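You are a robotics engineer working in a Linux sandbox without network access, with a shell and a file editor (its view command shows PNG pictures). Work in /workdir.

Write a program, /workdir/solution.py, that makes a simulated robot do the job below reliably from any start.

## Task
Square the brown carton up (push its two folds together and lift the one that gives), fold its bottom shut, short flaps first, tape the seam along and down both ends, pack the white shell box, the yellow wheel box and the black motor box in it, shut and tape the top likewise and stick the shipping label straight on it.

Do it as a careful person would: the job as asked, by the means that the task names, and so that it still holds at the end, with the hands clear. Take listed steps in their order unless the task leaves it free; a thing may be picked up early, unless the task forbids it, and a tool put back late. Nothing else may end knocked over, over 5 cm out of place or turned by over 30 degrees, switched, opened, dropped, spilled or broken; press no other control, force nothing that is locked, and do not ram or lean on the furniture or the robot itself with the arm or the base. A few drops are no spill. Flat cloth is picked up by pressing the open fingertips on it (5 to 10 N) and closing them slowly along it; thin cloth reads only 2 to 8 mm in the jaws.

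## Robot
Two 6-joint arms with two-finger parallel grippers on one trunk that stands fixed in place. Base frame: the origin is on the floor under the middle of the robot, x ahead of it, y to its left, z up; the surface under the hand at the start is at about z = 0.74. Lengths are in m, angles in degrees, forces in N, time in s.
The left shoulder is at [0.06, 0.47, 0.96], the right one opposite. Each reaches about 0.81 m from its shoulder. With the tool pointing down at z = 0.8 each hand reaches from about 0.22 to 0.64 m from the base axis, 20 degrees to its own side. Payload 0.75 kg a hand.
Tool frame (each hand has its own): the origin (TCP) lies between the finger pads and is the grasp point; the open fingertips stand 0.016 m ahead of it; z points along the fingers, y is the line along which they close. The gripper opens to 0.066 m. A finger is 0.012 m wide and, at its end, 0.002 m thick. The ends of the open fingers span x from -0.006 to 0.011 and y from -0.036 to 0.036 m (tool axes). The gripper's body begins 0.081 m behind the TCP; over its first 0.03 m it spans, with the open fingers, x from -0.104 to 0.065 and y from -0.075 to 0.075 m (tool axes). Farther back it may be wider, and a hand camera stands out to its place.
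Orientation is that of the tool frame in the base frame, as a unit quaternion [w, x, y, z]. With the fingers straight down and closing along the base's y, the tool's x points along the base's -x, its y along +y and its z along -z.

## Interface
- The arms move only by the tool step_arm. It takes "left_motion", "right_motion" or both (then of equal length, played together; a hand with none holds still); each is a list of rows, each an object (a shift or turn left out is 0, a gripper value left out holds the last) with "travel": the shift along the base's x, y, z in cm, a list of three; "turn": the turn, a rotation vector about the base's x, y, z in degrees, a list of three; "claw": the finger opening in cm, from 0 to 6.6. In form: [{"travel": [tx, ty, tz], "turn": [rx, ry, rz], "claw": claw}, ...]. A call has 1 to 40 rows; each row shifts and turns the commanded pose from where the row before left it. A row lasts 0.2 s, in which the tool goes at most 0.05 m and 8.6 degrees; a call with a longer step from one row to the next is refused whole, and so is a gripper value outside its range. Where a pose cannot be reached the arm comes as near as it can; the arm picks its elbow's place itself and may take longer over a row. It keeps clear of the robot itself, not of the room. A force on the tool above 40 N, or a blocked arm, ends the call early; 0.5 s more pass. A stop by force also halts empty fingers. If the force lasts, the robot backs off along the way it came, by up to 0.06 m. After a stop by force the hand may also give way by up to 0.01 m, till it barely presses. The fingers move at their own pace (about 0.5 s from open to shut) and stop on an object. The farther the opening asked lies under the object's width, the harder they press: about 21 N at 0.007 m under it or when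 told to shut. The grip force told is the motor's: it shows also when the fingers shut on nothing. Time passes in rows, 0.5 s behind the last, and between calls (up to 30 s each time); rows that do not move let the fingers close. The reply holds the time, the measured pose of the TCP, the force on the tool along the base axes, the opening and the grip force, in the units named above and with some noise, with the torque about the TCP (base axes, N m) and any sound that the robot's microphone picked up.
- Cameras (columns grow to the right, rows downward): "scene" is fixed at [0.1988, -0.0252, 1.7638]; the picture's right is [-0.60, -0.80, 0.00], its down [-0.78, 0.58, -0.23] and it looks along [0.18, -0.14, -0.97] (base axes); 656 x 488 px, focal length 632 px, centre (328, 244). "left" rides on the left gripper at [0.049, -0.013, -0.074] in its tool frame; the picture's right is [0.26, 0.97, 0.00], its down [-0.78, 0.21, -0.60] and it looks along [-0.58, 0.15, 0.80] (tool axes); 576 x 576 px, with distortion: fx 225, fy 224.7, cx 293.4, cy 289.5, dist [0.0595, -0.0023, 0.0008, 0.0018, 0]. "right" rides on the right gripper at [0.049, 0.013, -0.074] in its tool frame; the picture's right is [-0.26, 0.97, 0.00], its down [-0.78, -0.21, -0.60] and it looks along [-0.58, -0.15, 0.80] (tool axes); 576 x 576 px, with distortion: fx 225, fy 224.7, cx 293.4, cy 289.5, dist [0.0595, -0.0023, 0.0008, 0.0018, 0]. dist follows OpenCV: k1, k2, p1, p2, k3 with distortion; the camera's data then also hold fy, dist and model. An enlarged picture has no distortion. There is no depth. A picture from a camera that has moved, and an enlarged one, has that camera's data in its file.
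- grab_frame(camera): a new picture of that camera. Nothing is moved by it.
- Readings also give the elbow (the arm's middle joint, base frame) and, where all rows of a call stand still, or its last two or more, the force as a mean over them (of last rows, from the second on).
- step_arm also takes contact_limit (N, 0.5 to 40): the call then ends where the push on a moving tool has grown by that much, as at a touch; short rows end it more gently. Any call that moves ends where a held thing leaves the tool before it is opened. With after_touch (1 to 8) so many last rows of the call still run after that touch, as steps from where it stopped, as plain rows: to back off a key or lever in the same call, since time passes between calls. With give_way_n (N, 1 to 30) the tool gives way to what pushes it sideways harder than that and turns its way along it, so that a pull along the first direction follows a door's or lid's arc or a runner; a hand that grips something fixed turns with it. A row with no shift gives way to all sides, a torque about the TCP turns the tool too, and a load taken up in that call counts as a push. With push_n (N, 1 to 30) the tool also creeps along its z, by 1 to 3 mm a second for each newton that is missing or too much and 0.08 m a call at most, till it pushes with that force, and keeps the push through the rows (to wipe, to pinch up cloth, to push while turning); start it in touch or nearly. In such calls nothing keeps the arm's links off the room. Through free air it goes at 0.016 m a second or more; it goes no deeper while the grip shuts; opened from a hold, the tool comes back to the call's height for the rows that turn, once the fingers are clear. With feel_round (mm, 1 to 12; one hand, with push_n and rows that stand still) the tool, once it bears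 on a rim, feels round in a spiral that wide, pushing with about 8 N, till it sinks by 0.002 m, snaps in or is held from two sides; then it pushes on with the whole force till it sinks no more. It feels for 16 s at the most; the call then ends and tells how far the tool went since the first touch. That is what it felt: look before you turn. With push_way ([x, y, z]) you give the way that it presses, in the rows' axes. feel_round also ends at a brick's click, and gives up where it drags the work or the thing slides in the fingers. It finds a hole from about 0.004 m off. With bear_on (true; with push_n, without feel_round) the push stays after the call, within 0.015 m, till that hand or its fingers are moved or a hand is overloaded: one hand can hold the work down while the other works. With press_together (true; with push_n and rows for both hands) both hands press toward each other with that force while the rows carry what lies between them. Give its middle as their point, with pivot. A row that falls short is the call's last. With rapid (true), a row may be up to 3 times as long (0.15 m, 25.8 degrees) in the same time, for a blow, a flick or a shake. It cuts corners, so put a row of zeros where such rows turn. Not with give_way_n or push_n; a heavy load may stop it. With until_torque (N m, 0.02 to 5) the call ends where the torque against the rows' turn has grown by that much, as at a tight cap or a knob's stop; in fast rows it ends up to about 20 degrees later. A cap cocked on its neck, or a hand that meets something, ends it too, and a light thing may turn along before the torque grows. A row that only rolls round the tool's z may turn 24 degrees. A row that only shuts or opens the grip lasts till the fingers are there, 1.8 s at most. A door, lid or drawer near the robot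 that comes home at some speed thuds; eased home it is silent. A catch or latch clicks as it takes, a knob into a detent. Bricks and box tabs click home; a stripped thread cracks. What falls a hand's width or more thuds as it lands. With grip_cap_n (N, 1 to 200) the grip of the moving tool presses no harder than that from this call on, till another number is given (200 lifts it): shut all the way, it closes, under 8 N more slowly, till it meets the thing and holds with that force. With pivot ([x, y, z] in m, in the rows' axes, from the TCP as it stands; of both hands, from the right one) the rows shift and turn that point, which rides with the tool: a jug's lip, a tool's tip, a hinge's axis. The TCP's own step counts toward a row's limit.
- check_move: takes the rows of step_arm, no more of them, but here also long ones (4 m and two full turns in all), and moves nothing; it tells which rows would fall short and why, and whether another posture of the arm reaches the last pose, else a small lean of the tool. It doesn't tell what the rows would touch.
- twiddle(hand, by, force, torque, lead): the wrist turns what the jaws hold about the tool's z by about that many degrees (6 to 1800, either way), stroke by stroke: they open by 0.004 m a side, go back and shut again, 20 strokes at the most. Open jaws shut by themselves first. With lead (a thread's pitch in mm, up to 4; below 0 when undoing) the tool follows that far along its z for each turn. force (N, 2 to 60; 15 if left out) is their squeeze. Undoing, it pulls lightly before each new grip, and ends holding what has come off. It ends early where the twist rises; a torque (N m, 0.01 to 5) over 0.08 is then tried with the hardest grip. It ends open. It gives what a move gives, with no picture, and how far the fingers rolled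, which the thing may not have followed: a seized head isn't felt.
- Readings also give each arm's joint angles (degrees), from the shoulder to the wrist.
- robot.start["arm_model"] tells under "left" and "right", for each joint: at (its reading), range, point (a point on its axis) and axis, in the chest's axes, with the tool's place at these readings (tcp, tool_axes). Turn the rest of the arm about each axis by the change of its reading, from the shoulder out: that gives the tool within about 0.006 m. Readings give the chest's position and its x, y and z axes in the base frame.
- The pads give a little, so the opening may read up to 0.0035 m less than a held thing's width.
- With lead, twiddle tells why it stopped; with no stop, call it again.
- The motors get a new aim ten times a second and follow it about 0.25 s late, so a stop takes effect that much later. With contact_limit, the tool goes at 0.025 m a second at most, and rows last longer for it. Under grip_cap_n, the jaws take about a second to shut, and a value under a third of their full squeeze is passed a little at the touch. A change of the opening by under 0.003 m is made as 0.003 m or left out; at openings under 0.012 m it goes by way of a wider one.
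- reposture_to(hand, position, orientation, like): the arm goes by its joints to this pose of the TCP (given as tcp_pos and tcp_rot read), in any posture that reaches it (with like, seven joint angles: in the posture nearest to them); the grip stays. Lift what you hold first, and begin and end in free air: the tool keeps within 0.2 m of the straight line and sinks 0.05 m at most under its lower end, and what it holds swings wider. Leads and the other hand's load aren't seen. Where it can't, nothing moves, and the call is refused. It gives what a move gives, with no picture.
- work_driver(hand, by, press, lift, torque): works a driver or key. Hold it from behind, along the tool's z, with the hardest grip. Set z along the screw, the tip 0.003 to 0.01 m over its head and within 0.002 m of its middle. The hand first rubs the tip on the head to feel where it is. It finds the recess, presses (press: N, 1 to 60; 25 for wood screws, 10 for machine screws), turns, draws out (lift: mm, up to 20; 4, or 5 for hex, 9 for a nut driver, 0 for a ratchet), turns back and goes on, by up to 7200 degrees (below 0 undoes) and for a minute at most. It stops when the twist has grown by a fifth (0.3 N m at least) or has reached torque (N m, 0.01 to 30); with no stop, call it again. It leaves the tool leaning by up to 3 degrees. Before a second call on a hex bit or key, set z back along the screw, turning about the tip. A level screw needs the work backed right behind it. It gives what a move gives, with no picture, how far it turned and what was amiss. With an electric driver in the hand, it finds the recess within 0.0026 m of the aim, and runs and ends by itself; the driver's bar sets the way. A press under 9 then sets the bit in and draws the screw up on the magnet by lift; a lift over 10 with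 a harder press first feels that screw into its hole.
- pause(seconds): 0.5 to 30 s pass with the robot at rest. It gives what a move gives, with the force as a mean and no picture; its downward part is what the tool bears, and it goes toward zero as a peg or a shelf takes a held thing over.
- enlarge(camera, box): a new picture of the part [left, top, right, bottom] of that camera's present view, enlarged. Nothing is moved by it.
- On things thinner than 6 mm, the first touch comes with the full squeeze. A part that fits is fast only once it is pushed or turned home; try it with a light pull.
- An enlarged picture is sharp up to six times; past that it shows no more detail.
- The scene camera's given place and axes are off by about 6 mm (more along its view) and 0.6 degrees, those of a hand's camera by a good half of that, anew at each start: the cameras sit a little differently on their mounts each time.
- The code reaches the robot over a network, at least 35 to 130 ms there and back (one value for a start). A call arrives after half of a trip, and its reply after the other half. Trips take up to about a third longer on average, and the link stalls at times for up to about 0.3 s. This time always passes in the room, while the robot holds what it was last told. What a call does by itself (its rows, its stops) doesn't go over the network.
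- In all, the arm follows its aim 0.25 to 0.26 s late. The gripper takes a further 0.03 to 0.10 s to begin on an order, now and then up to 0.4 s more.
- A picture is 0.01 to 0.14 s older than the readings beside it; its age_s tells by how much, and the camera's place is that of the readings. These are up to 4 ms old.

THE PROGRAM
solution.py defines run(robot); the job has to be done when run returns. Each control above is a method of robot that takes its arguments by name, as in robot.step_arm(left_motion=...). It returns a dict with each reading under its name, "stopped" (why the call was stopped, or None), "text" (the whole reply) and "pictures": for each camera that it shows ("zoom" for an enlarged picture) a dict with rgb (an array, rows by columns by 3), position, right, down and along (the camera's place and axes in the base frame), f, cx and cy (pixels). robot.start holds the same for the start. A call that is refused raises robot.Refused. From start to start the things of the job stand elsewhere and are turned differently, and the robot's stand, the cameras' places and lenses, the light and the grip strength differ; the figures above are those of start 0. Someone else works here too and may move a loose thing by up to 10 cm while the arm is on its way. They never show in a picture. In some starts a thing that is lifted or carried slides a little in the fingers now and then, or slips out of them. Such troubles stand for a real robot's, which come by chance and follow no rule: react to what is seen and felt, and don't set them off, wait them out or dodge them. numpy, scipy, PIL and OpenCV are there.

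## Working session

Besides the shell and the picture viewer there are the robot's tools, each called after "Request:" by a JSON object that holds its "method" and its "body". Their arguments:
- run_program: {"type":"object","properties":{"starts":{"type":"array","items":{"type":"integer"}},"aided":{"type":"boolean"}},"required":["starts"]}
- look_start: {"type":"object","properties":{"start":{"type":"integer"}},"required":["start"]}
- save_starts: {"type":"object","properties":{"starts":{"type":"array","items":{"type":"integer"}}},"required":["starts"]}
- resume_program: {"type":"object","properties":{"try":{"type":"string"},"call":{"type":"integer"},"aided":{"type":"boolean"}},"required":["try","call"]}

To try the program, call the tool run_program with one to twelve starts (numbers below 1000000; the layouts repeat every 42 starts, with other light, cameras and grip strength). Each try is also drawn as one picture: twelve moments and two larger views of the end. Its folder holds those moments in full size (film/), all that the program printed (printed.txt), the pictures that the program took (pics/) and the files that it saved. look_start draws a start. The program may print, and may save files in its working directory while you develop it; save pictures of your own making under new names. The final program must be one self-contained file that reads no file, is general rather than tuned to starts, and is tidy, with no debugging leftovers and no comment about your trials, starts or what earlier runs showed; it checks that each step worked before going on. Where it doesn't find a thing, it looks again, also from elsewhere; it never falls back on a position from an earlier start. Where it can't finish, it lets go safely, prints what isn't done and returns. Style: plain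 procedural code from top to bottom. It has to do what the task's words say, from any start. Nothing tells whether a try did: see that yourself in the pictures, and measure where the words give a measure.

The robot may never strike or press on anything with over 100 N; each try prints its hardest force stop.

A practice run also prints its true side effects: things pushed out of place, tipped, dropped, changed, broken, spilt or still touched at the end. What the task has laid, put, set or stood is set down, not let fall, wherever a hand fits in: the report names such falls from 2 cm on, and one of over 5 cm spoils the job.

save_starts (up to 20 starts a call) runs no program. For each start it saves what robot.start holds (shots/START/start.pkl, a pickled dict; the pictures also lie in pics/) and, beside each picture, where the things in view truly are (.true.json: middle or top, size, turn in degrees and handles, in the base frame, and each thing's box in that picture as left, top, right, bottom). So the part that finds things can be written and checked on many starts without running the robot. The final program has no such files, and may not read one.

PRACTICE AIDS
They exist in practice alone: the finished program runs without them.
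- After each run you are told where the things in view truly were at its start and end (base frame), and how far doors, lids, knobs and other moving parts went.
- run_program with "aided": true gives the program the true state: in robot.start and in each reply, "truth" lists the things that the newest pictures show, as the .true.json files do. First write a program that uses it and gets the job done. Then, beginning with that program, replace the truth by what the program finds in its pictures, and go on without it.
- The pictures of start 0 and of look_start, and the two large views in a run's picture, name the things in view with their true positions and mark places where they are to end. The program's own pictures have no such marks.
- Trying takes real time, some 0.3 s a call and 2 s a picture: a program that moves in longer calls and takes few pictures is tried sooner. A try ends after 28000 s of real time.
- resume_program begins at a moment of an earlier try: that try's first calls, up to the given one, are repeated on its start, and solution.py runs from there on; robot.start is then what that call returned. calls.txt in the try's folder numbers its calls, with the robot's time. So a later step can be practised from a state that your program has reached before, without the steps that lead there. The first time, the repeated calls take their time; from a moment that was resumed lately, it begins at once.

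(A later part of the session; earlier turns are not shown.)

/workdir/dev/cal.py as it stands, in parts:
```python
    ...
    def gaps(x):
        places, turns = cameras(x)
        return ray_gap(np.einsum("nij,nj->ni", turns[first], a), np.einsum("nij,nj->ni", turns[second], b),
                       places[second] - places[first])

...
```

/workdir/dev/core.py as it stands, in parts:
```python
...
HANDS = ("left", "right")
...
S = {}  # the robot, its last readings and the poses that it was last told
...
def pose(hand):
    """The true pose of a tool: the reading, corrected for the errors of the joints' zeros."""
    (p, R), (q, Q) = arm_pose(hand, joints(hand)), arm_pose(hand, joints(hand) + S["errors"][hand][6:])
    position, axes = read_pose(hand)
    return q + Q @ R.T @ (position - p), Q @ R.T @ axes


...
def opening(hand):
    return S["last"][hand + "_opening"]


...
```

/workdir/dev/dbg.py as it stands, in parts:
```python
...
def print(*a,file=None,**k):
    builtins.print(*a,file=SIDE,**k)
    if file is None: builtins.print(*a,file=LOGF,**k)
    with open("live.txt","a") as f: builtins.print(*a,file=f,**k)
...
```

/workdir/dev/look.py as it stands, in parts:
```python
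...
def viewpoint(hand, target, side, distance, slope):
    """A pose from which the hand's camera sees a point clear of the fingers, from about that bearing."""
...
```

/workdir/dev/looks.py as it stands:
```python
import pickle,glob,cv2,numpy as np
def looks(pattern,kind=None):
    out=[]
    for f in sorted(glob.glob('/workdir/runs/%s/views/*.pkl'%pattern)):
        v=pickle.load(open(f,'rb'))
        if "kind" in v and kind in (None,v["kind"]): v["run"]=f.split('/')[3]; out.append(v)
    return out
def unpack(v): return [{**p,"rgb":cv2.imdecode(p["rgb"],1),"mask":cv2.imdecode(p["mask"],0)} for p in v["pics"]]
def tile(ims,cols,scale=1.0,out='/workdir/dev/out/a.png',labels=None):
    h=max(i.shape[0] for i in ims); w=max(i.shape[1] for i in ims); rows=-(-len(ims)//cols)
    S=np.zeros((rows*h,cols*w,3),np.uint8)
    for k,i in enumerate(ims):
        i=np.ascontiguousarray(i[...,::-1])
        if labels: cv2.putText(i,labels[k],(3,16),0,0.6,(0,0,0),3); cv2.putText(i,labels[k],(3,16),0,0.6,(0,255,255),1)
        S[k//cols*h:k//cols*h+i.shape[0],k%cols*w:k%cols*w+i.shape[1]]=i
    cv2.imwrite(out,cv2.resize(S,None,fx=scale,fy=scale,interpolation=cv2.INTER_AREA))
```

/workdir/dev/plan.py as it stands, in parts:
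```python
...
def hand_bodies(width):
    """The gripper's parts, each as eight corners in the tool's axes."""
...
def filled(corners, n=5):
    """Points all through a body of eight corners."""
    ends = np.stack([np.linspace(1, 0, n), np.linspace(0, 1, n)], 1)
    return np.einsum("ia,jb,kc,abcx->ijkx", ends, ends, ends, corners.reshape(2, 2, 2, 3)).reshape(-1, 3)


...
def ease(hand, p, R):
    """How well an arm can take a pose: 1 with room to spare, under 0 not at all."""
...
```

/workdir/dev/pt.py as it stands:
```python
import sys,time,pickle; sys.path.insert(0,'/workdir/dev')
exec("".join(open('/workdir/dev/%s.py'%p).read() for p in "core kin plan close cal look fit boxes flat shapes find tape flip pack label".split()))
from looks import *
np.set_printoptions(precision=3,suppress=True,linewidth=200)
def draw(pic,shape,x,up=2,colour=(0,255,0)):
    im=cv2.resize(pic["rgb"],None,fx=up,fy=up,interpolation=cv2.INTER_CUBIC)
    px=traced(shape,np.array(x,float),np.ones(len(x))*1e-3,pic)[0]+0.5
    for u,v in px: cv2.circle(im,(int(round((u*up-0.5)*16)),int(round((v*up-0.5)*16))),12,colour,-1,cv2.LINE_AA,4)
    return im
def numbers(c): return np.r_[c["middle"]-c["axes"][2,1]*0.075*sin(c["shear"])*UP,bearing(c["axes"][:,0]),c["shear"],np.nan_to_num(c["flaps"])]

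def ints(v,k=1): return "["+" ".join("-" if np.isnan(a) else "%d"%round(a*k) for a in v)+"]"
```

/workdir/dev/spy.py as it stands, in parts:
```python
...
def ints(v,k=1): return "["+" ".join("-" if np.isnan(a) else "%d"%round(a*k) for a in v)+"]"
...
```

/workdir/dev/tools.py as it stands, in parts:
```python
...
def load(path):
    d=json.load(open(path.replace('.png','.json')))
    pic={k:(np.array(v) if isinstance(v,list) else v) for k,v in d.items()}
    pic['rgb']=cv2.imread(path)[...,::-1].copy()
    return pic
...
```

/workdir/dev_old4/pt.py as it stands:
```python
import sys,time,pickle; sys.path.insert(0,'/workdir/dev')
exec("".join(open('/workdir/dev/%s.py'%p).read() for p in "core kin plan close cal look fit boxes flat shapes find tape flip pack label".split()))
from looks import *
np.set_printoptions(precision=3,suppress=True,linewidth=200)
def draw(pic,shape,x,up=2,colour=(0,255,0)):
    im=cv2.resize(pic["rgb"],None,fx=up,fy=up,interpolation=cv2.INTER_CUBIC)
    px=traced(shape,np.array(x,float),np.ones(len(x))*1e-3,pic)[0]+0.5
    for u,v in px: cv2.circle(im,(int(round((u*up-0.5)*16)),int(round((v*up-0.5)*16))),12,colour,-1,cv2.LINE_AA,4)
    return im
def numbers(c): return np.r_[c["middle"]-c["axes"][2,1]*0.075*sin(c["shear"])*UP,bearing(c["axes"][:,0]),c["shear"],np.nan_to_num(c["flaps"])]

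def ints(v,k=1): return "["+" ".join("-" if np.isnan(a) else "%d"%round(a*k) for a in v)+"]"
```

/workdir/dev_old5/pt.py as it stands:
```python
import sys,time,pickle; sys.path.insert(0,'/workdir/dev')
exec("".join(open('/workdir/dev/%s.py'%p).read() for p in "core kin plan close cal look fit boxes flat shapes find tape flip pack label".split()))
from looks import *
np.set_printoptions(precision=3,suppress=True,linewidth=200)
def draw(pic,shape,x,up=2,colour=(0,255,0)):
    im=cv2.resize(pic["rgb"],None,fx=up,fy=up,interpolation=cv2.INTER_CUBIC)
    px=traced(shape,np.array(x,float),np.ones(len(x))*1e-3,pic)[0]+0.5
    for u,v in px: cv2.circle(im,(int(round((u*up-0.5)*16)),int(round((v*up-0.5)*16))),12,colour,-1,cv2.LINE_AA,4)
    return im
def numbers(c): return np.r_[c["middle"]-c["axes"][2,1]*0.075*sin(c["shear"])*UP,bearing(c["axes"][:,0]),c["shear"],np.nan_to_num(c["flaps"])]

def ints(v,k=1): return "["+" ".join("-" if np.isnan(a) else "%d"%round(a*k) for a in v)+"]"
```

```bash
cd /workdir; cat dev/find.py dev/spy.py
```

```text
NEAR, WIDE = [0.004, 0.004, 0.002, 2], [0.009, 0.009, 0.002, 5]  # how far a guess may be off in place and bearing
HEIGHTS = {"feeder": 0.075, "gun": 0.029, "white": 0.034, "yellow": 0.015, "black": 0.018}  # of their middles, on the table
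BEARINGS = {"feeder": range(-45, 46, 4), "gun": range(-48, 49, 4), "white": range(-90, 90, 4), "yellow": range(-90, 90, 5),
            "black": range(-90, 90, 6)}
LEFT_PART, RIGHT_PART = (np.array([0.43, 0.13, TABLE]), (0.27, 0.3)), (np.array([0.38, -0.4, TABLE]), (0.2, 0.36))
PLATFORM_PART = np.array([0.02, 0.0, 0.833]), (0.15, 0.25)
SURE = 0.3  # the least match at which a thing counts as seen


def clearest(shape, x, pics):
    return sorted(pics, key=lambda pic: -len(traced(shape, x, [], pic)[0]))[:5]


def locate(shape, centre, span, yaws, pics):
    """Where within that span of the centre a shape matches the pictures best, and how well."""
    guesses = candidates(shape, centre, span, yaws, pics)
    return max((fit(shape, x, NEAR, clearest(shape, x, pics)) for x in guesses), key=lambda found: found[1])


def refit(shape, guess, pics, spread=WIDE):
    return fit(shape, fit(shape, guess, spread, pics)[0], np.array(spread) * 0.4, pics)


def accept(name, x, quality):
    if quality > SURE:
        S["things"].update(solids_of(name, x))
    return quality > SURE


def find(name, pics):
    """Measures where a thing lies, in the neighbourhood of its last known place; tells whether it is there."""
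    shape, guess = shape_of(name), numbers_of(S["things"][name])
    x, quality = refit(shape, guess, pics)
    if quality < SURE + 0.08 or name == "gun":  # the gun's round roll matches at any bearing
        yaws = guess[3] + np.array(BEARINGS.get(name, range(-30, 31, 4)))
        x, quality = max((x, quality), locate(shape, guess[:3], (0.13, 0.13), yaws, pics), key=lambda found: found[1])
    return accept(name, x, quality)


def look_over(target, turn):
    """Pictures of a part of the table, from above and from three sides."""
    hand, side = ("left", 130) if target[1] > -0.1 else ("right", -130)
    rest(*HANDS)
    return [sight("scene")] + [look(target, 0.38, 28, 1.08, **{hand: side + turn + step})[0] for step in (-60, 0, 60)]


def haunts(name):
    """The parts of the scene in which a thing may lie."""
    if name in BOX_SIZES and "carton" in S:
        floor = [] if S["carton"]["lying"] else [(level(S["carton"]["middle"], FLOOR), (0.08, 0.08))]
        return [LEFT_PART, PLATFORM_PART, RIGHT_PART] + floor
    return [RIGHT_PART if name == "gun" else LEFT_PART]


def search(name, pics=None):
    """Looks for a thing wherever it may lie, and again from elsewhere till it is found."""
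    for offset, turn in ((0, 0), (0.14, 30), (-0.14, -30), (0, 60)):
        found = [locate(shape_of(name), centre + HEIGHTS[name] * UP, span, BEARINGS[name],
                        pics or look_over(centre + offset * heading(90), turn)) for centre, span in haunts(name)]
        if accept(name, *max(found, key=lambda one: one[1])):
            return
        pics = None
    raise Trouble(f"the {name}{' box' * (name in BOX_SIZES)} can't be found")


def fit_carton(guess, pics):
    """The carton's state, near a guess of it, that matches the pictures best; and how well it does."""
    shape, spread = carton_shape(guess), np.array([0.018, 0.018, 0.003, 6, 5, *np.where(guess["flaps"] < 89, 7, 2)])
    if guess["shear"] < 10:
        spread[4:] = 1
    x, quality = refit(shape, carton_numbers(guess), clearest(shape, carton_numbers(guess), pics), spread)
    return carton_from(x, guess["lying"], guess["far"]), quality


def find_carton(guesses, pics, span=(0.12, 0.12)):
    """Measures how the carton stands, which one of the guesses tells roughly, likeliest first; tells whether it was found."""
    doubts = [0] + [0.03] * len(guesses[1:])
    found = [(*fit_carton(guess, pics), doubt) for guess, doubt in zip(guesses, doubts)]
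    sure = 0.32 if min(guess["shear"] for guess in guesses) < 10 else 0.255
    for guess, doubt in zip(guesses, doubts):
        if max(quality - doubt for _, quality, doubt in found) < sure + 0.04:
            numbers = carton_numbers(guess)
            x, _ = locate(carton_shape(guess), numbers[:3], span, numbers[3] + np.arange(-42, 43, 3), pics)
            found.append((*fit_carton(carton_from(np.r_[x, numbers[4:]], guess["lying"], guess["far"]), pics), doubt))
    carton, quality, _ = max(found, key=lambda one: one[1] - one[2])
    if quality > sure:
        S["carton"] = carton
    return quality > sure


def look_at_carton(carton, turn, hands=HANDS):
    middle = carton["middle"]
    view = (middle, 0.36, 32, 1.0) if carton["lying"] else (middle + 0.0505 * UP, 0.3, 42, middle[2] + 0.19)
    return look(*view, **{hand: 90 + turn if hand == "left" else -90 - turn for hand in hands})


def spot_carton(*guesses, hands=HANDS):
    """Looks at the carton, and again from elsewhere; tells whether it was found in one of these states."""
    pics = []
    for turn in (20 * guesses[0]["lying"], 55, -30):
        pics += look_at_carton(guesses[0], turn, hands)
        if len(pics) > 1 and find_carton(guesses, pics):
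            return True
    return False


def see_carton(*guesses):
    """The carton, found as it was or in one of these states: where it is expected, or else anywhere."""
    guesses = guesses or [S["carton"]]
    for turn in (0, 40):
        if spot_carton(*guesses) or find_carton(guesses, look_over(guesses[0]["middle"], turn), (0.2, 0.2)):
            return S["carton"]
    raise Trouble("the carton can't be found")


def expected(**changes):
    return {**S["carton"], **changes}


def standing():
    """The middle of the standing carton's rim, and the way that its seam runs."""
    return S["carton"]["middle"] + 0.0505 * UP, S["carton"]["axes"][:, 0]


def tape_contrast(pics):
    """How much more orange than the board beside it the seam looks, at spots along it and down both ends."""
    (rim, seam), bodies = standing(), wired(carton_boards(S["carton"]))[1]
    spots = [(x, 0.005) for x in (-0.09, -0.045, 0, 0.045, 0.09)] + [(-0.118, -0.021), (0.118, -0.021)]
    crosswise = np.outer([-0.05, -0.009, 0.009, 0.05], rot(UP, S["carton"]["shear"]) @ seam)
    contrast = np.zeros(len(spots))
    for (k, (x, height)), pic in itertools.product(enumerate(spots), pics):
        points = rim + x * seam + height * UP + crosswise
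        pixels = np.float32(project(pic, points))[None]
        if cv2.remap(pic["mask"], pixels, None, cv2.INTER_NEAREST).all() and not hidden(pic["position"], points, bodies).any():
            colours = np.log(cv2.remap(cv2.blur(pic["rgb"], (3, 3)), pixels, None, cv2.INTER_LINEAR)[0] + 10.0)
            orange = colours[:, 0] - colours[:, 2]
            contrast[k] = max(contrast[k], orange[1:3].min() - orange[[0, 3]].mean())
    return contrast


def tape_seen():
    """Whether a strip runs along the seam and down both ends."""
    rim, seam = standing()
    pics = [sight(hand) for hand in HANDS]
    for turn in (0, 25):
        travel({hand: viewpoint(hand, rim + 0.11 * out, bearing(out) + turn, 0.24, 48) for hand, out in zip(HANDS, (-seam, seam))},
               rim[2] + 0.12)
        pics += [sight(hand) for hand in HANDS]
        if tape_contrast(pics).min() > 0.08:
            return True
    return False


def see_gun():
    """Measures how the gun sits in the right hand; tells whether it was seen there."""
    (p, R), (handle, axes) = pose("right"), S["gun"]

    def seated(x):
        turned = from_rotvec(x[3:]) @ axes
        return handle + x[:3] + 0.05 * (axes - turned)[:, 0], turned

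    def shape(x):
        return gun_shape(p + R @ seated(x)[0], R @ seated(x)[1])

    pic = sight("right")
    for wider in (1, 2, 3):
        x, quality = refit(shape, np.zeros(6), [pic], wider * np.array([0.004, 0.0015, 0.004, 2, 3, 3]))
        if quality > SURE:
            S["gun"] = seated(x)
            return True
    return False

TRUE_NAMES={"white":"white shell box","yellow":"yellow wheel box","black":"black motor box","feeder":"shipping label","gun":"red tape gun","label":"shipping label"}
SHIFT=np.zeros(3)
def listed(name): return any(t["name"]==name for t in S.get("truth",[]))
_note=note
def note(reply):
    _note(reply)
    if "truth" in reply: S["truth"]=reply["truth"]
    if "truth" in reply and "pictures" in reply and reply["pictures"]:
        for t in reply["truth"]: S.setdefault("seen",{})[t["name"]]={**t,"call":getattr(S["robot"],"n",0)}
    return reply
def fresh(name,calls=8):
    t=S.get("seen",{}).get(name)
    return t if t and t.get("call",0)>=S["robot"].n-calls else None
def true_carton(lying):
    d={n[13:]:fresh(n) for n in S.get("seen",{}) if n.startswith("brown carton") and "inside" not in n and fresh(n) and "centre" in fresh(n)}
    th=[180-d[k]["now"] if k=="back wall" else d[k]["now"] for k in d if k.endswith(" wall") and "now" in d[k]]
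    if len(d)<4 or not th: return None
    th=np.mean(th)
    slope=np.array([cos(th),sin(th),0]); N={"left":np.cross(slope,UP),"front":np.array([0,1.,0])}; N["right"]=-N["left"]; N["back"]=-N["front"]
    O={"left":np.array([0.11,0,0]),"right":np.array([-0.11,0,0]),"front":0.075*slope,"back":-0.075*slope}
    src=[];dst=[]
    for k,t in d.items():
        side=k.split()[0] if k else "front"; o=O[side]+0.0018*N[side]
        if k.endswith("flap"):
            z=UP if "bottom" in k else -UP; o=o+0.0505*z+0.038*(z*cos(t["now"])-N[side]*sin(t["now"]))
        src.append(o); dst.append(t["centre"])
    src=np.array(src,float); dst=np.array(dst); R=Rotation.align_vectors(dst-dst.mean(0),src-src.mean(0))[0].as_matrix(); m=dst.mean(0)-R@src.mean(0)
    if not lying: sz=np.sign(R[2,2]); sx=np.sign(R[:,0]@heading(SEAM)); sy=sx*sz
    else: sy=np.sign(R[2,1]); sz=-np.sign(R[0,2]); sx=sy*sz
    A=R*[sx,sy,sz]; end="bottom" if sz>0 else "top"; far="top" if sz>0 else "bottom"
    order=(["left","right"][::int(sx)])+(["front","back"][::int(sy)])
    flaps=np.array([d[n+" "+end+" flap"]["now"] if n+" "+end+" flap" in d else np.nan for n in order])
    fars=[d[n+" "+far+" flap"]["now"] for n in order if n+" "+far+" flap" in d]
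    X=unit(level(A[:,0],0)); B=np.column_stack([X,across(X),UP]) if not lying else np.column_stack([X,UP,-across(X)])
    return dict(middle=m,axes=B,shear=th if sx*sy>0 else 180-th,flaps=flaps,far=fars,tilt=np.linalg.norm(rotvec(A@B.T)))
def ints(v,k=1): return "["+" ".join("-" if np.isnan(a) else "%d"%round(a*k) for a in v)+"]"
QUAL=[]
_accept=accept
def accept(name,x,quality):
    t=fresh(TRUE_NAMES[name],30 if S["step"]=="bearings" else 4); out="no truth"
    if t:
        c=np.array(t["handles"][0] if name=="gun" else t["centre"]); yaw=t["yaw"]+90*(name in("feeder","label"))
        out="err %s %.1f"%(ints(x[:3]-c,1e3),(x[3]-yaw+90)%180-90)+(" TILT %.0f"%t["tilt"] if t["tilt"]>3 else "")
    old=S["things"].get(name)
    print("   %s %s %.0f q%.2f %s"%(name,ints(x[:3],1e3),x[3],quality,out),"moved "+ints(x[:3]-old["centre"],1e3) if old else "")
    return _accept(name,x,quality)
_find=find
def find(name,pics):
    log_look("thing",pics,S["things"][name],fresh(TRUE_NAMES[name]),name=name); return _find(name,pics)
_search=search
def search(name,pics=None):
    if pics is None: print("SEARCH",name)
    elif name=="feeder": log_look("survey",pics,None,dict(S.get("seen",{})))
    return _search(name,pics)
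_fit_carton=fit_carton
def fit_carton(guess,pics):
    r=_fit_carton(guess,pics); QUAL.append(r[1]); return r
_find_carton=find_carton
def find_carton(guesses,pics,*a):
    QUAL.clear(); ok=_find_carton(guesses,pics,*a); c=S.get("carton",guesses[0]); t=true_carton(c["lying"])
    if len(pics)<12: log_look("carton",pics,list(guesses),t,found=ok)
    out="   %s %s %.1f th%.0f %s q%s"%(("lie" if c["lying"] else "std") if ok else "NOT FOUND",ints(c["middle"],1e3),bearing(c["axes"][:,0]),c["shear"],ints(c["flaps"]),ints(QUAL,100))
    if t: out+=" err %s %.1f %.0f %s"%(ints(c["middle"]-t["middle"],1e3),bearing(c["axes"][:,0])-bearing(t["axes"][:,0]),c["shear"]-t["shear"],ints(c["flaps"]-t["flaps"]))+(" TILT %.0f"%t["tilt"] if t["tilt"]>3 else ""); S["true_carton"]=t
    print(out); return ok
_tape_contrast=tape_contrast
def tape_contrast(pics):
    r=_tape_contrast(pics); log_look("tape",pics,None,None); print("   tape",ints(r,100)); return r
_roll=roll
def roll(rim,seam,*stages,**k):
    S["frame"]=rim,seam; r=_roll(rim,seam,*stages,**k)
    gl("%.0f,%.0f" % (1000 * stages[-1][0], 1000 * stages[-1][1]) + ",%.0f" % max(np.abs(stages[-1][3:5] or [0]))); return r
_press_wall=press_wall
def press_wall(rim,seam,end,height,pitch):
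    r=_press_wall(rim,seam,end,height,pitch); print("   wall",end,pitch,ints([height,r,pried()*10],1e3)); return r
def watch(name,tag=None,limit=1500):
    f=globals()[name]
    def g(*a,**k):
        if S["last"]["t"]>globals().get("LIMIT",1500) and name in("shut","square_up","move_box"): raise SystemError("out of time")
        S["step"]=tag or S.get("step"); r=f(*a,**k); mark(name+(" %s"%r if isinstance(r,(bool,np.bool_)) else "")); return r
    globals()[name]=g
for n in "get_bearings clear_table square stand seal turn_over pack stick_label".split(): watch(n,n.replace("get_",""))
for n in "place_flat square_up stand_up crease_short_flaps catch_short_flaps shut fetch_gun tape_far_end tape_top lay_tape put_gun_back lay_over take_label lay_label".split(): watch(n)
_refit=refit
def refit(*a):
    r=_refit(*a); S["quality"]=r[1]; return r
_sight=sight
LASTPIC=[None]
def sight(camera):
    LASTPIC[0]=_sight(camera); return LASTPIC[0]
_see_gun=see_gun
def see_gun():
    before=S["gun"]; r=_see_gun(); log_look("held",LASTPIC[:],before,fresh("red tape gun",1),pose=pose("right"),seen=S["gun"])
    if "frame" in S and fresh("red tape gun",1): print("     seen",ints(roller_place(*S["frame"]),1e3),"true",ints(truth_roller(False)[0],1e3),file=SIDE)
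    if not r: print("   GUN NOT SEEN q%.2f"%S["quality"])
    return r
def truth_roller(zoom=True):
    rim,X=S["frame"]
    if zoom: zoom_at("scene",rim+roller_place(rim,X)[0]*X,0.36)
    p,R=pose("right"); t=fresh("red tape gun",1); tc=true_carton(False) or S.get("true_carton")
    if not t or not tc: return np.full(3,np.nan),S["carton"],np.full(3,np.nan)
    c=np.array(t["centre"]); hh=np.array(t["handles"][0]); d=unit(c-hh); w=unit(np.cross(d,-R[:,1])); u=rot(w,-10.7)@d
    return (hh+np.column_stack([u,np.cross(w,u),w])@ROLLER-tc["middle"]-0.0505*UP)@tc["axes"],tc,w@tc["axes"]
def gl(tag):
    if not globals().get("ZOOM"):
        rim,X=S["frame"]; print("%-11s"%tag,S["robot"].n,"est",ints(roller_place(rim,X),1e3),"o%.1f"%(1e3*opening("right")),"M",ints([np.dot(S["last"]["right_torque"],across(X))],100)," ".join(S["heard"]-{"heard"}),file=SIDE); return
    rim,X=S["frame"]; r,tc,w=truth_roller(); L=np.column_stack([X,across(X),UP]); G=S["gun"][1]
    print("%-11s"%tag,S["robot"].n,"est",ints(roller_place(rim,X),1e3),"true",ints(r,1e3),"o%.1f"%(1e3*opening("right")),"M",ints([np.dot(S["last"]["right_torque"],L[:,1])],100),"c",ints((tc["middle"]+0.0505*UP-rim)@tc["axes"],1e3)," ".join(S["heard"]-{"heard"}),file=None if globals().get("GL") else SIDE)
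def peek(tag,cams=("scene",),lying=False):
    """dev: a picture for the truth, and one line of state"""
    for c in cams: LASTPIC[0]=_raw_view(c)
    S["seen"]={n:t for n,t in S.get("seen",{}).items() if t.get("call",0)>S["robot"].n-len(cams)}
    t=true_carton(lying); out="%-8s %d "%(tag,S["robot"].n)+" ".join("%s e%s F%s o%.0f g%.0f"%(h[0],ints(miss(h),1e3),ints(force(h)),opening(h)*1e3,S["last"][h+"_gripper_force"]) for h in HANDS)
    if t: out+=" | %s %.1f th%.0f %s"%(ints(t["middle"],1e3),bearing(t["axes"][:,0]),t["shear"],ints(t["flaps"]))+(" TILT %.0f"%t["tilt"] if t["tilt"]>2 else "")
    print(out)
def peek2(tag,cams=("scene","right")):
    """as peek, in the carton's axes"""
    for c in cams: _raw_view(c)
    S["seen"]={n:t for n,t in S.get("seen",{}).items() if t.get("call",0)>S["robot"].n-len(cams)}; A=S["carton"]["axes"]
    t=true_carton(False) if cams else None; out="%-7s"%tag+" ".join("%s e%s F%s g%.0f"%(h[0],ints(miss(h)@A,1e3),ints(force(h)@A),S["last"][h+"_gripper_force"]) for h in HANDS)
    if t: out+=" | %s %.1f th%.0f %s"%(ints((t["middle"]-S["carton"]["middle"])@A,1e3),bearing(t["axes"][:,0])-bearing(A[:,0]),t["shear"],ints(t["flaps"]))+(" TILT %.0f"%t["tilt"] if t["tilt"]>2 else "")
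    print(out)
```

```bash
cd /workdir; ls runs | tail -15; cat dev/look.py; cat dev/ra.py; for r in $(ls runs | tail -11); do echo "== $r"; grep -n "STOP" runs/$r/log.txt | cut -c1-200 | tail -4; done
```

```text
124_start32
125_start32
126_start32
127_start24
128_start1
128_start12
128_start14
128_start2
128_start21
128_start26
128_start3
128_start38
128_start4
128_start7
128_start9


CAMERA = np.array([0.049, 0.0, -0.074])  # in the tool's axes


def viewpoint(hand, target, side, distance, slope):
    """A pose from which the hand's camera sees a point clear of the fingers, from about that bearing."""
    def pose_from(turn, flatter):
        R = slant(side + turn + 180, slope + flatter - 12)
        return target + distance * (sin(slope + flatter) * heading(side + turn) + cos(slope + flatter) * UP) - R @ CAMERA, R, 0.066

    def worth(choice):
        return min(0.6, ease(hand, *pose_from(*choice)[:2])) - abs(choice[0]) / 200 - choice[1] / 80

    return pose_from(*max(itertools.product(range(-180, 180, 10), (0, 8, 16, 24)), key=worth))


def sight(camera):
    """A new picture, with a mask of what the robot doesn't hide in it."""
    pic = picture(camera)
    return {**pic, "mask": free_of(pic, robot_outlines(camera))}


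def robot_outlines(camera):
    outlines = [] if camera == "scene" else finger_outlines(camera)
    for hand in set(HANDS) - {camera}:
        p, R = pose(hand)
        outlines += [p + (1.1 * body - 0.1 * body.mean(0)) @ R.T for body in hand_bodies(opening(hand))]
        knots = [p - HAND_LENGTH * R[:, 2], np.array(S["last"][hand + "_elbow"]), SHOULDER[hand]]
        cube = block(*[(-0.045, 0.045)] * 3)
        outlines += [np.vstack([one + cube, two + cube]) for one, two in zip(knots, knots[1:])]
    return outlines


def look(target, distance, slope=42, height=1.05, **sides):
    """Pictures of a point, taken by these hands from these bearings."""
    travel({hand: viewpoint(hand, target, side, distance, slope) for hand, side in sides.items()}, height)
    return [sight(hand) for hand in sides]
"""ra.py run a b: aims, true(corrected) poses and trims in the estimated carton's axes"""
import sys,re,pickle
exec(open('/workdir/dev/pt.py').read())
run,a,b=sys.argv[1],int(sys.argv[2]),int(sys.argv[3])
log={n:k for n,_,_,k in pickle.load(open(f'/workdir/runs/{run}/aims.pkl','rb'))}
for blk in open(f'/workdir/runs/{run}/texts.txt').read().split('--- ')[1:]:
    n=int(blk.split()[0])
    if a<=n<=b and 'left_tcp_pos' in blk and 'step_arm' in blk[:20] and n in log:
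        S.update(pickle.loads(log[n])); S["last"]={m[1]:eval(m[2]) for m in re.finditer(r'^((?:left|right)_[a-z_ ]+): (.*)$',blk,re.M)}
        rim,seam=standing(); A=np.column_stack([seam,across(seam),UP])
        print(n," | ".join("%s %s e%s r%s F%s o%.0f"%(h[0],ints((pose(h)[0]-rim)@A,1e3),ints(miss(h)@A,1e3),ints(rotvec(pose(h)[1]@S["aim"][h][1].T)@A),ints(force(h)@A),1e3*opening(h)) for h in HANDS),"STOP" if "stopped" in blk else "")
== 128_start1
== 128_start12
== 128_start14
== 128_start2
== 128_start21
== 128_start26
== 128_start3
== 128_start38
== 128_start4
== 128_start7
== 128_start9
```

```bash
cd /workdir; cat dev/dbg.py | head -120
```

```text
np.set_printoptions(precision=3, suppress=True, linewidth=200)
CAM_IN_TOOL = {"left": (np.array([0.049, -0.013, -0.074]), np.array([[0.26, 0.97, 0], [-0.78, 0.21, -0.6], [-0.58, 0.15, 0.8]])),
               "right": (np.array([0.049, 0.013, -0.074]), np.array([[-0.26, 0.97, 0], [-0.78, -0.21, -0.6], [-0.58, -0.15, 0.8]]))}


def dbg_cam(camera):
    if camera == "scene":
        if "scene_cam" not in S:
            pics = S["robot"].start.get("pictures", {})
            S["scene_cam"] = pics["scene"] if "scene" in pics else picture("scene")
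        return S["scene_cam"], (656, 488)
    p, R = pose(camera)
    c, A = CAM_IN_TOOL[camera]
    return dict(position=p + R @ c, right=R @ A[0], down=R @ A[1], along=R @ A[2], f=225., cx=293., cy=289., dist=[.0595, -.0023, 0, 0, 0]), (576, 576)


def zoom_at(camera, point, size):
    pic, (w, h) = dbg_cam(camera)
    c = project(pic, point)
    half = size / 2 * pic["f"] / np.dot(np.asarray(point) - pic["position"], pic["along"])
    hx, hy = min(half * w / h, w / 2), min(half, h / 2)
    c = np.clip(c, [hx, hy], [w - hx, h - hy])
    box = [int(c[0] - hx), int(c[1] - hy), int(c[0] + hx), int(c[1] + hy)]
    return note(S["robot"].enlarge(camera=camera, box=box))["pictures"]["zoom"]


SHIFT=np.array([-0.005,0,0])
def T(name):
    for t in S.get("truth", []):
        if t["name"] == name:
            t=dict(t)
            for k in ("centre","handles","pivot"):
                if k in t: t[k]=np.array(t[k])+SHIFT
            S.setdefault("seen", {})[name] = t
            return t
    return S.get("seen", {}).get(name)


def show(tag="", hands=HANDS):
    out = "%-14s t=%.1f" % (tag, S["last"]["t"])
    for h in hands:
        p, R = pose(h)
        a, A = S["aim"][h]
        out += " | %s p=%s e=%s r=%s F=%s o=%.4f" % (h[0], p, np.round((p - a) * 1000).astype(int), np.round(rotvec(R @ A.T), 1), np.round(force(h), 1), opening(h))
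    print(out, S["last"]["stopped"] or "")


def carton_state(tag=""):
    out = []
    for t in S.get("truth", []):
        n = t["name"]
        if n == "brown carton":
            out.insert(0, "c=%s yaw=%s tilt=%s" % (t["centre"], t["yaw"], t["tilt"]))
        elif n.startswith("brown carton") and "now" in t:
            w = n.split()[2:]
            out.append("%s=%.1f" % ("".join(x[0] for x in w[:2]) if w[1] != "wall" else w[0][0] + "W", t["now"]))
    print("   ", tag, " ".join(out[:1] + sorted(out[1:])))


def sd(x): return math.sin(math.radians(x))
def cd(x): return math.cos(math.radians(x))
def P(name): return np.array(T("brown carton " + name)["centre"])
def A_(name):
    t = T("brown carton " + name)
    return t["now"] if t else None


import pickle, glob, copy, os, sys
LOG = []


class Counted:
    def __init__(self, robot):
        self._r = robot
        self.start = robot.start
        self.Refused = robot.Refused
        self.n = 0

    def snap(self):
        if "last" in S and "aim" in S:
            keep = {k: v for k, v in S.items() if k not in ("robot", "last", "truth", "scene_cam", "seen")}
            LOG.append((self.n, S["last"]["t"], np.r_[S["last"]["left_tcp_pos"], S["last"]["right_tcp_pos"]], pickle.dumps(keep)))

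    def __getattr__(self, name):
        f = getattr(self._r, name)
        def call(**kw):
            self.snap()
            r = f(**kw)
            self.n += 1
            text = r.get("text", "") if isinstance(r, dict) else str(r)
            open("texts.txt", "a").write("--- %d %s\n%s\n" % (self.n, name, text))
            if name not in ("grab_frame", "enlarge", "check_move"):
                odd = [l for l in text.splitlines() if not l.startswith(("t:", "left_", "right_", "chest", "truth", "stops so", "left joints", "right joints","heard: rip"))]
                if odd:
                    print("  !! call", self.n, " / ".join(odd)[:220])
            return r
        return call


def mark(name):
    print("## MARK", name, "call", S["robot"].n, "t=%.1f" % S["last"]["t"])
import resource


_run, _begin = run, begin
def body(): _run(S["robot"])
def run(robot):
    global begin
    r = Counted(robot)
    _begin(r); begin = lambda robot: None
    t = robot.start["t"]
    if t > 0.5:
        here = np.r_[robot.start["left_tcp_pos"], robot.start["right_tcp_pos"]]
        best = None
        for f in glob.glob("/workdir/runs/*/aims.pkl"):
            for n, tt, pp, keep in pickle.load(open(f, "rb")):
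                d = abs(tt - t) + 100 * np.linalg.norm(pp - here)
                if best is None or d < best[0] - 1e-9 or (d < best[0] + 1e-9 and f == best[3]):
                    best = (d, n, keep, f)
```

```bash
cd /workdir; for r in $(ls runs | grep ^128); do echo "== $r"; grep -B3 -A2 "!! call.*stopped" runs/$r/log.txt | cut -c1-170 | tail -7; done
```

```text
== 128_start1
## MARK shut True call 505 t=822.2
   gun [358 -527 770] 7 q0.58 err [2 -1 1] -0.3 moved [0 -1 0]
## MARK fetch_gun True call 520 t=856.2
  !! call 521 heard: thud / stopped in row 12 (right hand): the held thing left the tool; the commanded pose is now the measured one
   GUN NOT SEEN q0.07
Taping broken off: the gun has slipped.
== 128_start12
== 128_start14
## MARK catch_short_flaps False call 493 t=823.0
## MARK shut False call 493 t=823.0
  !! call 494 right hand out of reach, approached as far as the arm can: row 5 (row 5: joint 5 at its end (1 is at the shoulder); short by 0.009 m and 0.0 degrees)
   std [392 -170 790] -64.7 th90 [56 55 3 -7] q[8 8 8 14 20 27] err [-2 -2 -2] -0.6 0 [54 53 0 2]
  !! call 504 stopped in row 9 (left hand): the force on the tool passed its limit at 40 N (the readings are from after the stop); the commanded pose is now the measured 
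## MARK crease_short_flaps call 509 t=852.4
   std [399 -184 789] -63.7 th90 [44 51 2 -7] q[32] err [-2 -2 -3] -0.3 -0 [11 26 0 1]
== 128_start2
## MARK take_label call 590 t=1031.6
## MARK lay_label call 602 t=1052.0
   label [395 -117 849] -43 q0.57 err [1 -4 3] -0.3 moved [-2 2 1]
  !! call 618 stopped in row 1 (right hand): the force on the tool passed its limit at 40 N (the readings are from after the stop) (hand on the other arm); the commanded 
   label [395 -117 848] -43 q0.55 err [1 -4 3] -0.2 moved [0 0 -1]
## MARK stick_label True call 621 t=1109.3
== 128_start21
## MARK shut True call 206 t=382.4
   gun [299 -476 768] 7 q0.59 err [1 2 -1] -0.3 moved [0 1 -1]
## MARK fetch_gun True call 220 t=417.4
  !! call 229 stopped in row 2 (right hand): the force on the tool passed its limit at 40 N (the readings are from after the stop); the commanded pose is now the measured
   wall 1 42 [-45 0 5]
   wall 1 42 [-40 0 5]
== 128_start26
## MARK take_label call 641 t=1036.1
## MARK lay_label call 653 t=1056.4
   label [367 -138 847] -44 q0.57 err [-3 -3 1] -0.3 moved [-23 -14 0]
  !! call 671 stopped in row 1 (left hand): the force on the tool passed its limit at 40 N (the readings are from after the stop); the commanded pose is now the measured 
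   label [366 -138 846] -44 q0.51 err [-3 -3 1] -1.1 moved [0 0 -1]
## MARK stick_label True call 674 t=1114.1
== 128_start3
## MARK take_label call 586 t=986.6
## MARK lay_label call 598 t=1006.2
   label [362 -135 845] -44 q0.47 err [0 0 -1] -0.2 moved [-32 -14 0]
  !! call 613 stopped in row 1 (right hand): the force on the tool passed its limit at 40 N (the readings are from after the stop) (hand on the other arm); the commanded 
   label [362 -135 844] -44 q0.49 err [0 1 -1] -0.2 moved [0 0 -1]
## MARK stick_label True call 617 t=1062.4
== 128_start38
== 128_start4
== 128_start7
## MARK crease_short_flaps call 548 t=939.9
   std [421 -246 792] -50.5 th88 [60 55 4 -5] q[29 29] err [0 -1 -1] 0.1 -1 [59 53 0 -1]
  !! call 556 stopped in row 6 (left hand): the force on the tool passed its limit at 43 N (the readings are from after the stop); the commanded pose is now the measured 
  !! call 559 stopped in row 5 (left hand): the force on the tool passed its limit at 42 N (the readings are from after the stop); the commanded pose is now the measured 
  !! call 562 stopped in row 5 (left hand): the force on the tool passed its limit at 40 N (the readings are from after the stop); the commanded pose is now the measured 
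## MARK catch_short_flaps False call 564 t=963.6
## MARK shut False call 564 t=963.6
== 128_start9
--
## MARK take_label call 721 t=1226.0
## MARK lay_label call 733 t=1245.3
   label [383 -115 847] -40 q0.54 err [4 -4 1] -0.7 moved [-11 -7 -1]
  !! call 751 stopped in row 1 (left hand): the force on the tool passed its limit at 40 N (the readings are from after the stop) (hand on the other arm); the commanded p
   label [383 -114 846] -40 q0.49 err [4 -3 1] -0.5 moved [0 1 -1]
## MARK stick_label True call 755 t=1304.8
```

```bash
cd /workdir; python3 dev/ra.py 128_start3 606 616 2>&1 | cut -c1-200; python3 dev/ra.py 128_start26 664 674 | cut -c1-200; sed -n '/^--- 612/,/^--- 614/p' runs/128_start3/texts.txt | grep -v truth | cut -c1-200 | head -40; ls runs/128_start3 runs/128_start3/film
```

```text
606 l [-433 382 259] e[-1 1 0] r[1 0 0] F[-1 -2 -2] o66 | r [30 7 54] e[0 0 4] r[1 0 0] F[0 2 3] o0 
607 l [-433 382 259] e[-1 1 0] r[1 0 0] F[-1 -2 0] o66 | r [30 8 49] e[0 0 -1] r[1 0 0] F[0 3 3] o0 
608 l [-433 382 260] e[0 1 1] r[1 0 0] F[-1 0 -1] o66 | r [-34 8 22] e[-64 0 -28] r[1 0 0] F[2 0 19] o0 
609 l [-432 383 260] e[0 1 1] r[0 -1 0] F[-1 -1 0] o66 | r [-22 26 28] e[-52 18 -22] r[0 0 0] F[2 7 -3] o0 
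610 l [-432 383 260] e[0 1 1] r[0 -1 0] F[0 0 0] o66 | r [4 -12 22] e[-26 -19 -28] r[0 0 0] F[2 0 16] o0 
611 l [-432 383 260] e[0 1 1] r[0 -1 0] F[-1 0 0] o66 | r [-47 -12 27] e[-1 -1 -5] r[0 0 0] F[1 -2 -4] o0 
612 l [-46 91 147] e[6 21 15] r[-1 -1 5] F[-19 17 2] o66 | r [35 0 140] e[20 -4 1] r[0 0 -4] F[14 -18 -7] o66 
613 l [-44 89 139] e[0 0 0] r[0 0 0] F[-11 2 -4] o66 | r [36 1 136] e[21 -3 -3] r[-1 0 -6] F[0 2 0] o66 STOP
664 l [-433 382 258] e[0 0 1] r[0 0 0] F[-2 -1 -3] o66 | r [35 14 50] e[-1 0 0] r[0 0 0] F[-2 -7 0] o0 
665 l [-433 382 259] e[1 0 2] r[0 0 0] F[-2 -1 -1] o66 | r [-26 13 20] e[-63 0 -30] r[0 0 1] F[2 1 13] o0 
666 l [-433 382 260] e[1 0 3] r[0 0 0] F[-1 0 0] o66 | r [-13 32 27] e[-50 19 -23] r[0 0 0] F[1 9 -2] o0 
667 l [-433 382 260] e[1 0 3] r[0 0 0] F[0 -1 0] o66 | r [12 -6 20] e[-25 -20 -30] r[0 0 1] F[2 -1 15] o0 
668 l [-432 382 260] e[1 0 3] r[0 0 0] F[-1 0 0] o66 | r [-39 -6 27] e[0 0 -5] r[-1 0 0] F[1 -1 -6] o0 
669 l [-50 89 149] e[2 19 17] r[-1 -1 3] F[-24 17 0] o66 | r [32 0 136] e[16 -4 -3] r[0 0 -3] F[13 -10 -4] o66 
670 l [-45 87 145] e[8 18 13] r[-1 -2 6] F[-12 19 10] o66 | r [32 -2 134] e[17 -7 -4] r[-1 0 -6] F[20 -27 -10] o66 
671 l [-45 80 137] e[0 0 0] r[0 0 0] F[4 -2 0] o66 | r [33 1 138] e[18 -4 -1] r[-2 0 -8] F[0 2 0] o66 STOP
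--- 612 step_arm
t: 1059.7
left_tcp_pos: [0.3926, -0.0545, 0.989]
left_tcp_rot: [0.199, 0.531, 0.813, -0.133]
left_ft_force: [-2.3, 25.3, 2.4]
left_torque: [-3.13, 0.18, 0.25]
left_opening: 0.066
left_gripper_force: 0.1
left_joint angles: [56.0, 37.6, 0.0, 51.6, 5.6, 63.8, -11.6]
left_elbow: [0.1891, 0.279, 1.162]
right_tcp_pos: [0.3921, -0.1773, 0.9827]
right_tcp_rot: [0.129, -0.534, 0.83, 0.096]
right_ft_force: [-1.6, -22.3, -6.7]
right_torque: [3.28, -0.1, -0.22]
right_opening: 0.0657
right_gripper_force: 0.1
right_joint angles: [37.0, 7.4, 0.0, 97.6, 11.3, 59.7, -32.9]
right_elbow: [0.138, -0.411, 1.2501]
left joints allow a turn about the tool's z of: [160.0, -190.0]
right joints allow a turn about the tool's z of: [210.0, -140.0]
chest position: [0.0, 0.0, 0.96]
chest axes: [[1.0, 0.0, 0.0], [0.0, 1.0, 0.0], [0.0, 0.0, 1.0]]
--- 613 step_arm
t: 1060.8
left_tcp_pos: [0.3924, -0.0572, 0.981]
left_tcp_rot: [0.203, 0.52, 0.819, -0.135]
left_ft_force: [-6.4, 8.9, -3.6]
left_torque: [-0.25, -0.16, -0.02]
left_opening: 0.066
left_gripper_force: 0.1
left_joint angles: [56.3, 37.6, 0.0, 53.3, 5.3, 61.5, -10.1]
left_elbow: [0.188, 0.2789, 1.1621]
right_tcp_pos: [0.393, -0.177, 0.979]
right_tcp_rot: [0.125, -0.515, 0.843, 0.088]
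right_ft_force: [1.2, 1.1, 0.2]
right_torque: [0.2, 0.07, -0.05]
right_opening: 0.0657
right_gripper_force: 0.1
right_joint angles: [37.5, 7.9, 0.0, 97.5, 9.9, 59.5, -29.2]
right_elbow: [0.1399, -0.409, 1.2491]
runs/128_start3:
aims.pkl
calls.txt
film
film.png
live.txt
log.txt
pics
printed.txt
side.txt
solution.py
texts.txt
views

runs/128_start3/film:
00_0s.png
01_23s.png
02_106s.png
03_137s.png
04_202s.png
05_264s.png
06_371s.png
07_464s.png
08_641s.png
09_789s.png
10_1031s.png
11_1070s.png
```

```bash
cd /workdir; cat dev/pt.py; cat > dev/gaps.py <<'E'
"""gaps.py runs...: calls after which the hands are near each other"""
import sys,re,pickle
exec(open('/workdir/dev/pt.py').read())
from scipy.spatial import cKDTree
def cloud(p,R,w):
    return p+np.vstack([filled(b,7) for b in hand_bodies(w)])@R.T
def gap(a,b): return cKDTree(cloud(*a)).query(cloud(*b))[0].min()
if __name__=="__main__":
  for run in sys.argv[1:]:
    marks=[(int(m[2]),m[1]) for m in re.finditer(r'## MARK (\S+).* call (\d+)',open(f'/workdir/runs/{run}/log.txt').read())]
    log={n:k for n,_,_,k in pickle.load(open(f'/workdir/runs/{run}/aims.pkl','rb'))}
    out={}
    for blk in open(f'/workdir/runs/{run}/texts.txt').read().split('--- ')[1:]:
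        n=int(blk.split()[0])
        if 'left_tcp_pos' in blk and 'step_arm' in blk[:20] and n in log:
            S.update(pickle.loads(log[n])); S["last"]={m[1]:eval(m[2]) for m in re.finditer(r'^((?:left|right)_[a-z_ ]+): (.*)$',blk,re.M)}
            if np.linalg.norm(pose("left")[0]-pose("right")[0])>0.35: continue
            g=gap(*[(*pose(h),opening(h)) for h in HANDS])
            if g<0.03:
                m=next((m for c,m in marks if c>=n),"end")
                k=(m,n//150); out[k]=min(out.get(k,(1,0)),(g,n))
    print(run," ".join("%s:%d@%d"%(k[0],v[0]*1e3,v[1]) for k,v in out.items()))
E
python3 dev/gaps.py $(ls runs | grep ^128)
```

```text
import sys,time,pickle; sys.path.insert(0,'/workdir/dev')
exec("".join(open('/workdir/dev/%s.py'%p).read() for p in "core kin plan close cal look fit boxes flat shapes find tape flip pack label".split()))
from looks import *
np.set_printoptions(precision=3,suppress=True,linewidth=200)
def draw(pic,shape,x,up=2,colour=(0,255,0)):
    im=cv2.resize(pic["rgb"],None,fx=up,fy=up,interpolation=cv2.INTER_CUBIC)
    px=traced(shape,np.array(x,float),np.ones(len(x))*1e-3,pic)[0]+0.5
    for u,v in px: cv2.circle(im,(int(round((u*up-0.5)*16)),int(round((v*up-0.5)*16))),12,colour,-1,cv2.LINE_AA,4)
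    return im
def numbers(c): return np.r_[c["middle"]-c["axes"][2,1]*0.075*sin(c["shear"])*UP,bearing(c["axes"][:,0]),c["shear"],np.nan_to_num(c["flaps"])]

def ints(v,k=1): return "["+" ".join("-" if np.isnan(a) else "%d"%round(a*k) for a in v)+"]"
128_start1 crease_short_flaps:23@141 pack:15@427 crease_short_flaps:24@440 shut:26@496
128_start12 crease_short_flaps:24@149 pack:17@416 crease_short_flaps:26@430 shut:27@484 stick_label:3@622 end:6@641
128_start14 crease_short_flaps:23@156 pack:17@429
128_start2 crease_short_flaps:22@130 pack:17@401 crease_short_flaps:26@413 shut:22@466 stick_label:1@603 end:9@622
128_start21 crease_short_flaps:23@148 pack:16@520 crease_short_flaps:22@533 shut:25@590 stick_label:1@730 end:3@748
128_start26 crease_short_flaps:24@149 pack:18@448 pack:19@450 crease_short_flaps:24@461 shut:29@516 stick_label:3@656 end:10@675
128_start3 crease_short_flaps:22@136 pack:18@408 crease_short_flaps:26@417 shut:27@470 stick_label:2@599 stick_label:2@600 end:16@618
128_start38 crease_short_flaps:23@188 pack:15@465 crease_short_flaps:24@475 shut:26@527 stick_label:6@717 end:5@733
128_start4 crease_short_flaps:21@178 pack:17@455 crease_short_flaps:24@466 shut:23@521 stick_label:0@663 end:2@681
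128_start7 crease_short_flaps:25@138 pack:13@415
128_start9 crease_short_flaps:23@160 pack:18@443 crease_short_flaps:23@454 shut:26@586 stick_label:3@736 stick_label:5@751 end:12@756
```

```bash
cd /workdir; cat > /tmp/t1.py <<'E'
import sys; sys.argv=sys.argv[:1]
exec(open('/workdir/dev/gaps.py').read().split('if __name__')[0])
for dist,slope in ((0.22,30),(0.24,42),(0.25,45),(0.26,48)):
  for sides in ((110,-110),(60,-60),(135,-45),(160,-20),(110,-70)):
    gs=[];es=[]
    for dx,dy in ((0,0),(0.04,0),(-0.04,0),(0,0.04),(0,-0.05),(0.04,-0.05)):
        m=np.array([0.385+dx,-0.115+dy,0.846])
        ps=[viewpoint(h,m,s,dist,slope) for h,s in zip(HANDS,sides)]
        gs.append(gap(*ps)); es.append(min(ease(h,*p[:2]) for h,p in zip(HANDS,ps)))
    print(dist,slope,sides,ints(gs,1e3),"%.2f"%min(es),"z%.3f"%ps[0][0][2])
E
python3 /tmp/t1.py; grep -n "LABEL\b" dev/shapes.py | head -3; cat dev/boxes.py | head -100
```

```text
0.22 30 (110, -110) [1 10 1 0 10 11] 0.51 z0.965
0.22 30 (60, -60) [10 11 1 1 48 48] 0.55 z0.953
0.22 30 (135, -45) [1 19 1 0 19 15] 0.55 z0.965
0.22 30 (160, -20) [1 15 3 1 13 56] 0.60 z0.953
0.22 30 (110, -70) [1 19 1 1 19 15] 0.51 z0.965
0.24 42 (110, -110) [62 62 62 62 62 99] 0.63 z0.972
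0.24 42 (60, -60) [68 99 62 62 106 112] 0.61 z0.972
0.24 42 (135, -45) [82 78 82 82 78 121] 0.62 z0.972
0.24 42 (160, -20) [78 73 78 68 121 117] 0.58 z0.972
0.24 42 (110, -70) [82 82 82 82 82 121] 0.63 z0.972
0.25 45 (110, -110) [102 102 102 102 102 102] 0.70 z0.987
0.25 45 (60, -60) [102 110 95 95 140 148] 0.76 z0.973
0.25 45 (135, -45) [126 121 126 126 126 126] 0.57 z0.987
0.25 45 (160, -20) [116 116 121 110 126 126] 0.65 z0.987
0.25 45 (110, -70) [126 126 126 126 126 126] 0.70 z0.987
0.26 48 (110, -110) [144 144 144 144 144 144] 1.00 z0.989
0.26 48 (60, -60) [144 152 135 135 152 160] 0.93 z0.989
0.26 48 (135, -45) [170 166 170 170 170 166] 0.58 z0.989
0.26 48 (160, -20) [152 144 166 152 166 166] 0.58 z0.989
0.26 48 (110, -70) [170 170 170 170 170 170] 1.00 z0.989
6:LABEL = np.array([0.09, 0.06, 0.0002])
54:    parts = {"feeder": {"feeder": ((0, 0, 0), LABEL), "housing": ((0.0425, 0, -0.0385), (0.108, 0.118, 0.073))},
57:            for part, (offset, size) in parts.get(name, {name: ((0, 0, 0), BOX_SIZES.get(name, LABEL))}).items()}


BOX_SIZES = {"white": np.array([0.16, 0.05, 0.068]), "yellow": np.array([0.112, 0.032, 0.03]),
             "black": np.array([0.058, 0.042, 0.036])}
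PARKING = {"white": (-0.083, 0.0), "yellow": (0.006, 0.045), "black": (0.006, -0.065)}  # on the platform, where both arms reach
GENTLE = 7  # the white box is crushed by a full grip


def holds(box):
    """Ways to take a box by its sides, the plainest first: what each costs, and the tool's place and axes in the box's axes."""
    length, _, height = box["size"]
    depth, off_centre = (0.022, 0.015) if height > 0.05 else (0.016, length / 2 - 0.018)
    found = []
    for tilt, lean, along, roll in itertools.product((0, 8, -8, 16, -16, 24, -24, 35, -35, 46, -46), (0, 10, -10, 18, -18),
                                                     (0, off_centre, -off_centre), (0, 180)):
        R = rot([1, 0, 0], lean) @ slant(0, tilt, roll)
        found.append((abs(tilt) / 100 + abs(lean) / 30 + 0.3 * (along != 0), [along, 0, height / 2 - depth] - R @ TIP, R))
    return sorted(found, key=lambda hold: hold[0])


def held_at(box, hold):
    return box["centre"] + box["axes"] @ hold[1], box["axes"] @ hold[2]


def jaws_for(box, spare):
    return min(box["size"][1] + spare, 0.066)


def plan_move(name, goals, hands=HANDS, obstacles=()):
    """The hand and hold that suit best for taking a box to one of these goals."""
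    box, around = S["things"][name], others(name) + list(obstacles)
    best, most = None, -9.0

    def worth(hand, where, hold, spare, things, gap):
        p, R = held_at(where, hold)
        easy = min(ease(hand, p, R), ease(hand, p + 0.07 * UP, R))
        return easy if easy < 0 else min(easy, room((p, R, jaws_for(box, spare)), things) / gap)

    for hold, hand in itertools.product(holds(box), hands):
        if most >= 1 - hold[0]:
            break
        first = worth(hand, box, hold, 0.024, around, 0.01)
        for goal in goals if first > max(0, most + hold[0]) else []:
            both_ends = min(first, worth(hand, goal, hold, 0.012, around, 0.006))
            if both_ends > max(0, most + hold[0]):
                best, most = (hand, hold, goal), both_ends - hold[0]
    return best


def take_box(name, goals, **options):
    """Grips and lifts a box; tells the hand, the hold and the goal, or None."""
    for _ in range(4):
        plan = plan_move(name, goals, **options)
        if plan is None:
            return None
        hand, hold, goal = plan
        box = S["things"][name]
        p, R = held_at(box, hold)
        rest(*[other for other in HANDS if other != hand])
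        travel({hand: (p + 0.07 * UP, R, jaws_for(box, 0.024))})
        if not find(name, [sight(hand)]):
            return None
        seen = S["things"][name]
        if np.linalg.norm(seen["centre"] - box["centre"]) > 0.015 or seen["axes"][:, 0] @ box["axes"][:, 0] < cos(9):
            continue
        p, R = held_at(seen, hold)
        follow({hand: [(p + 0.045 * UP, R), (p, R)]}, speed=0.1)
        if abs(miss(hand)[2]) < 0.007:
            settle(hand)
            if abs(grip(hand, 0.0, grip_cap_n=GENTLE) - box["size"][1]) < 0.005:
                shift(hand, 0.03 * UP, speed=0.08)
                return plan
        grip(hand, 0.066)
        shift(hand, 0.08 * UP)
    return None


def put_box(hand, hold, goal, height):
    """Carries the box in the hand to its goal and sets it down; tells whether it was still there."""
    p, R = held_at(goal, hold)
    width = goal["size"][1]
    travel({hand: (p + 0.06 * UP, R)}, height)
    there = opening(hand) > width - 0.008
    if there:
        go(hand, p - 0.002 * UP, speed=0.07)
    grip(hand, jaws_for(goal, 0.014), grip_cap_n=200)
    shift(hand, 0.06 * UP, speed=0.1)
    return there
```

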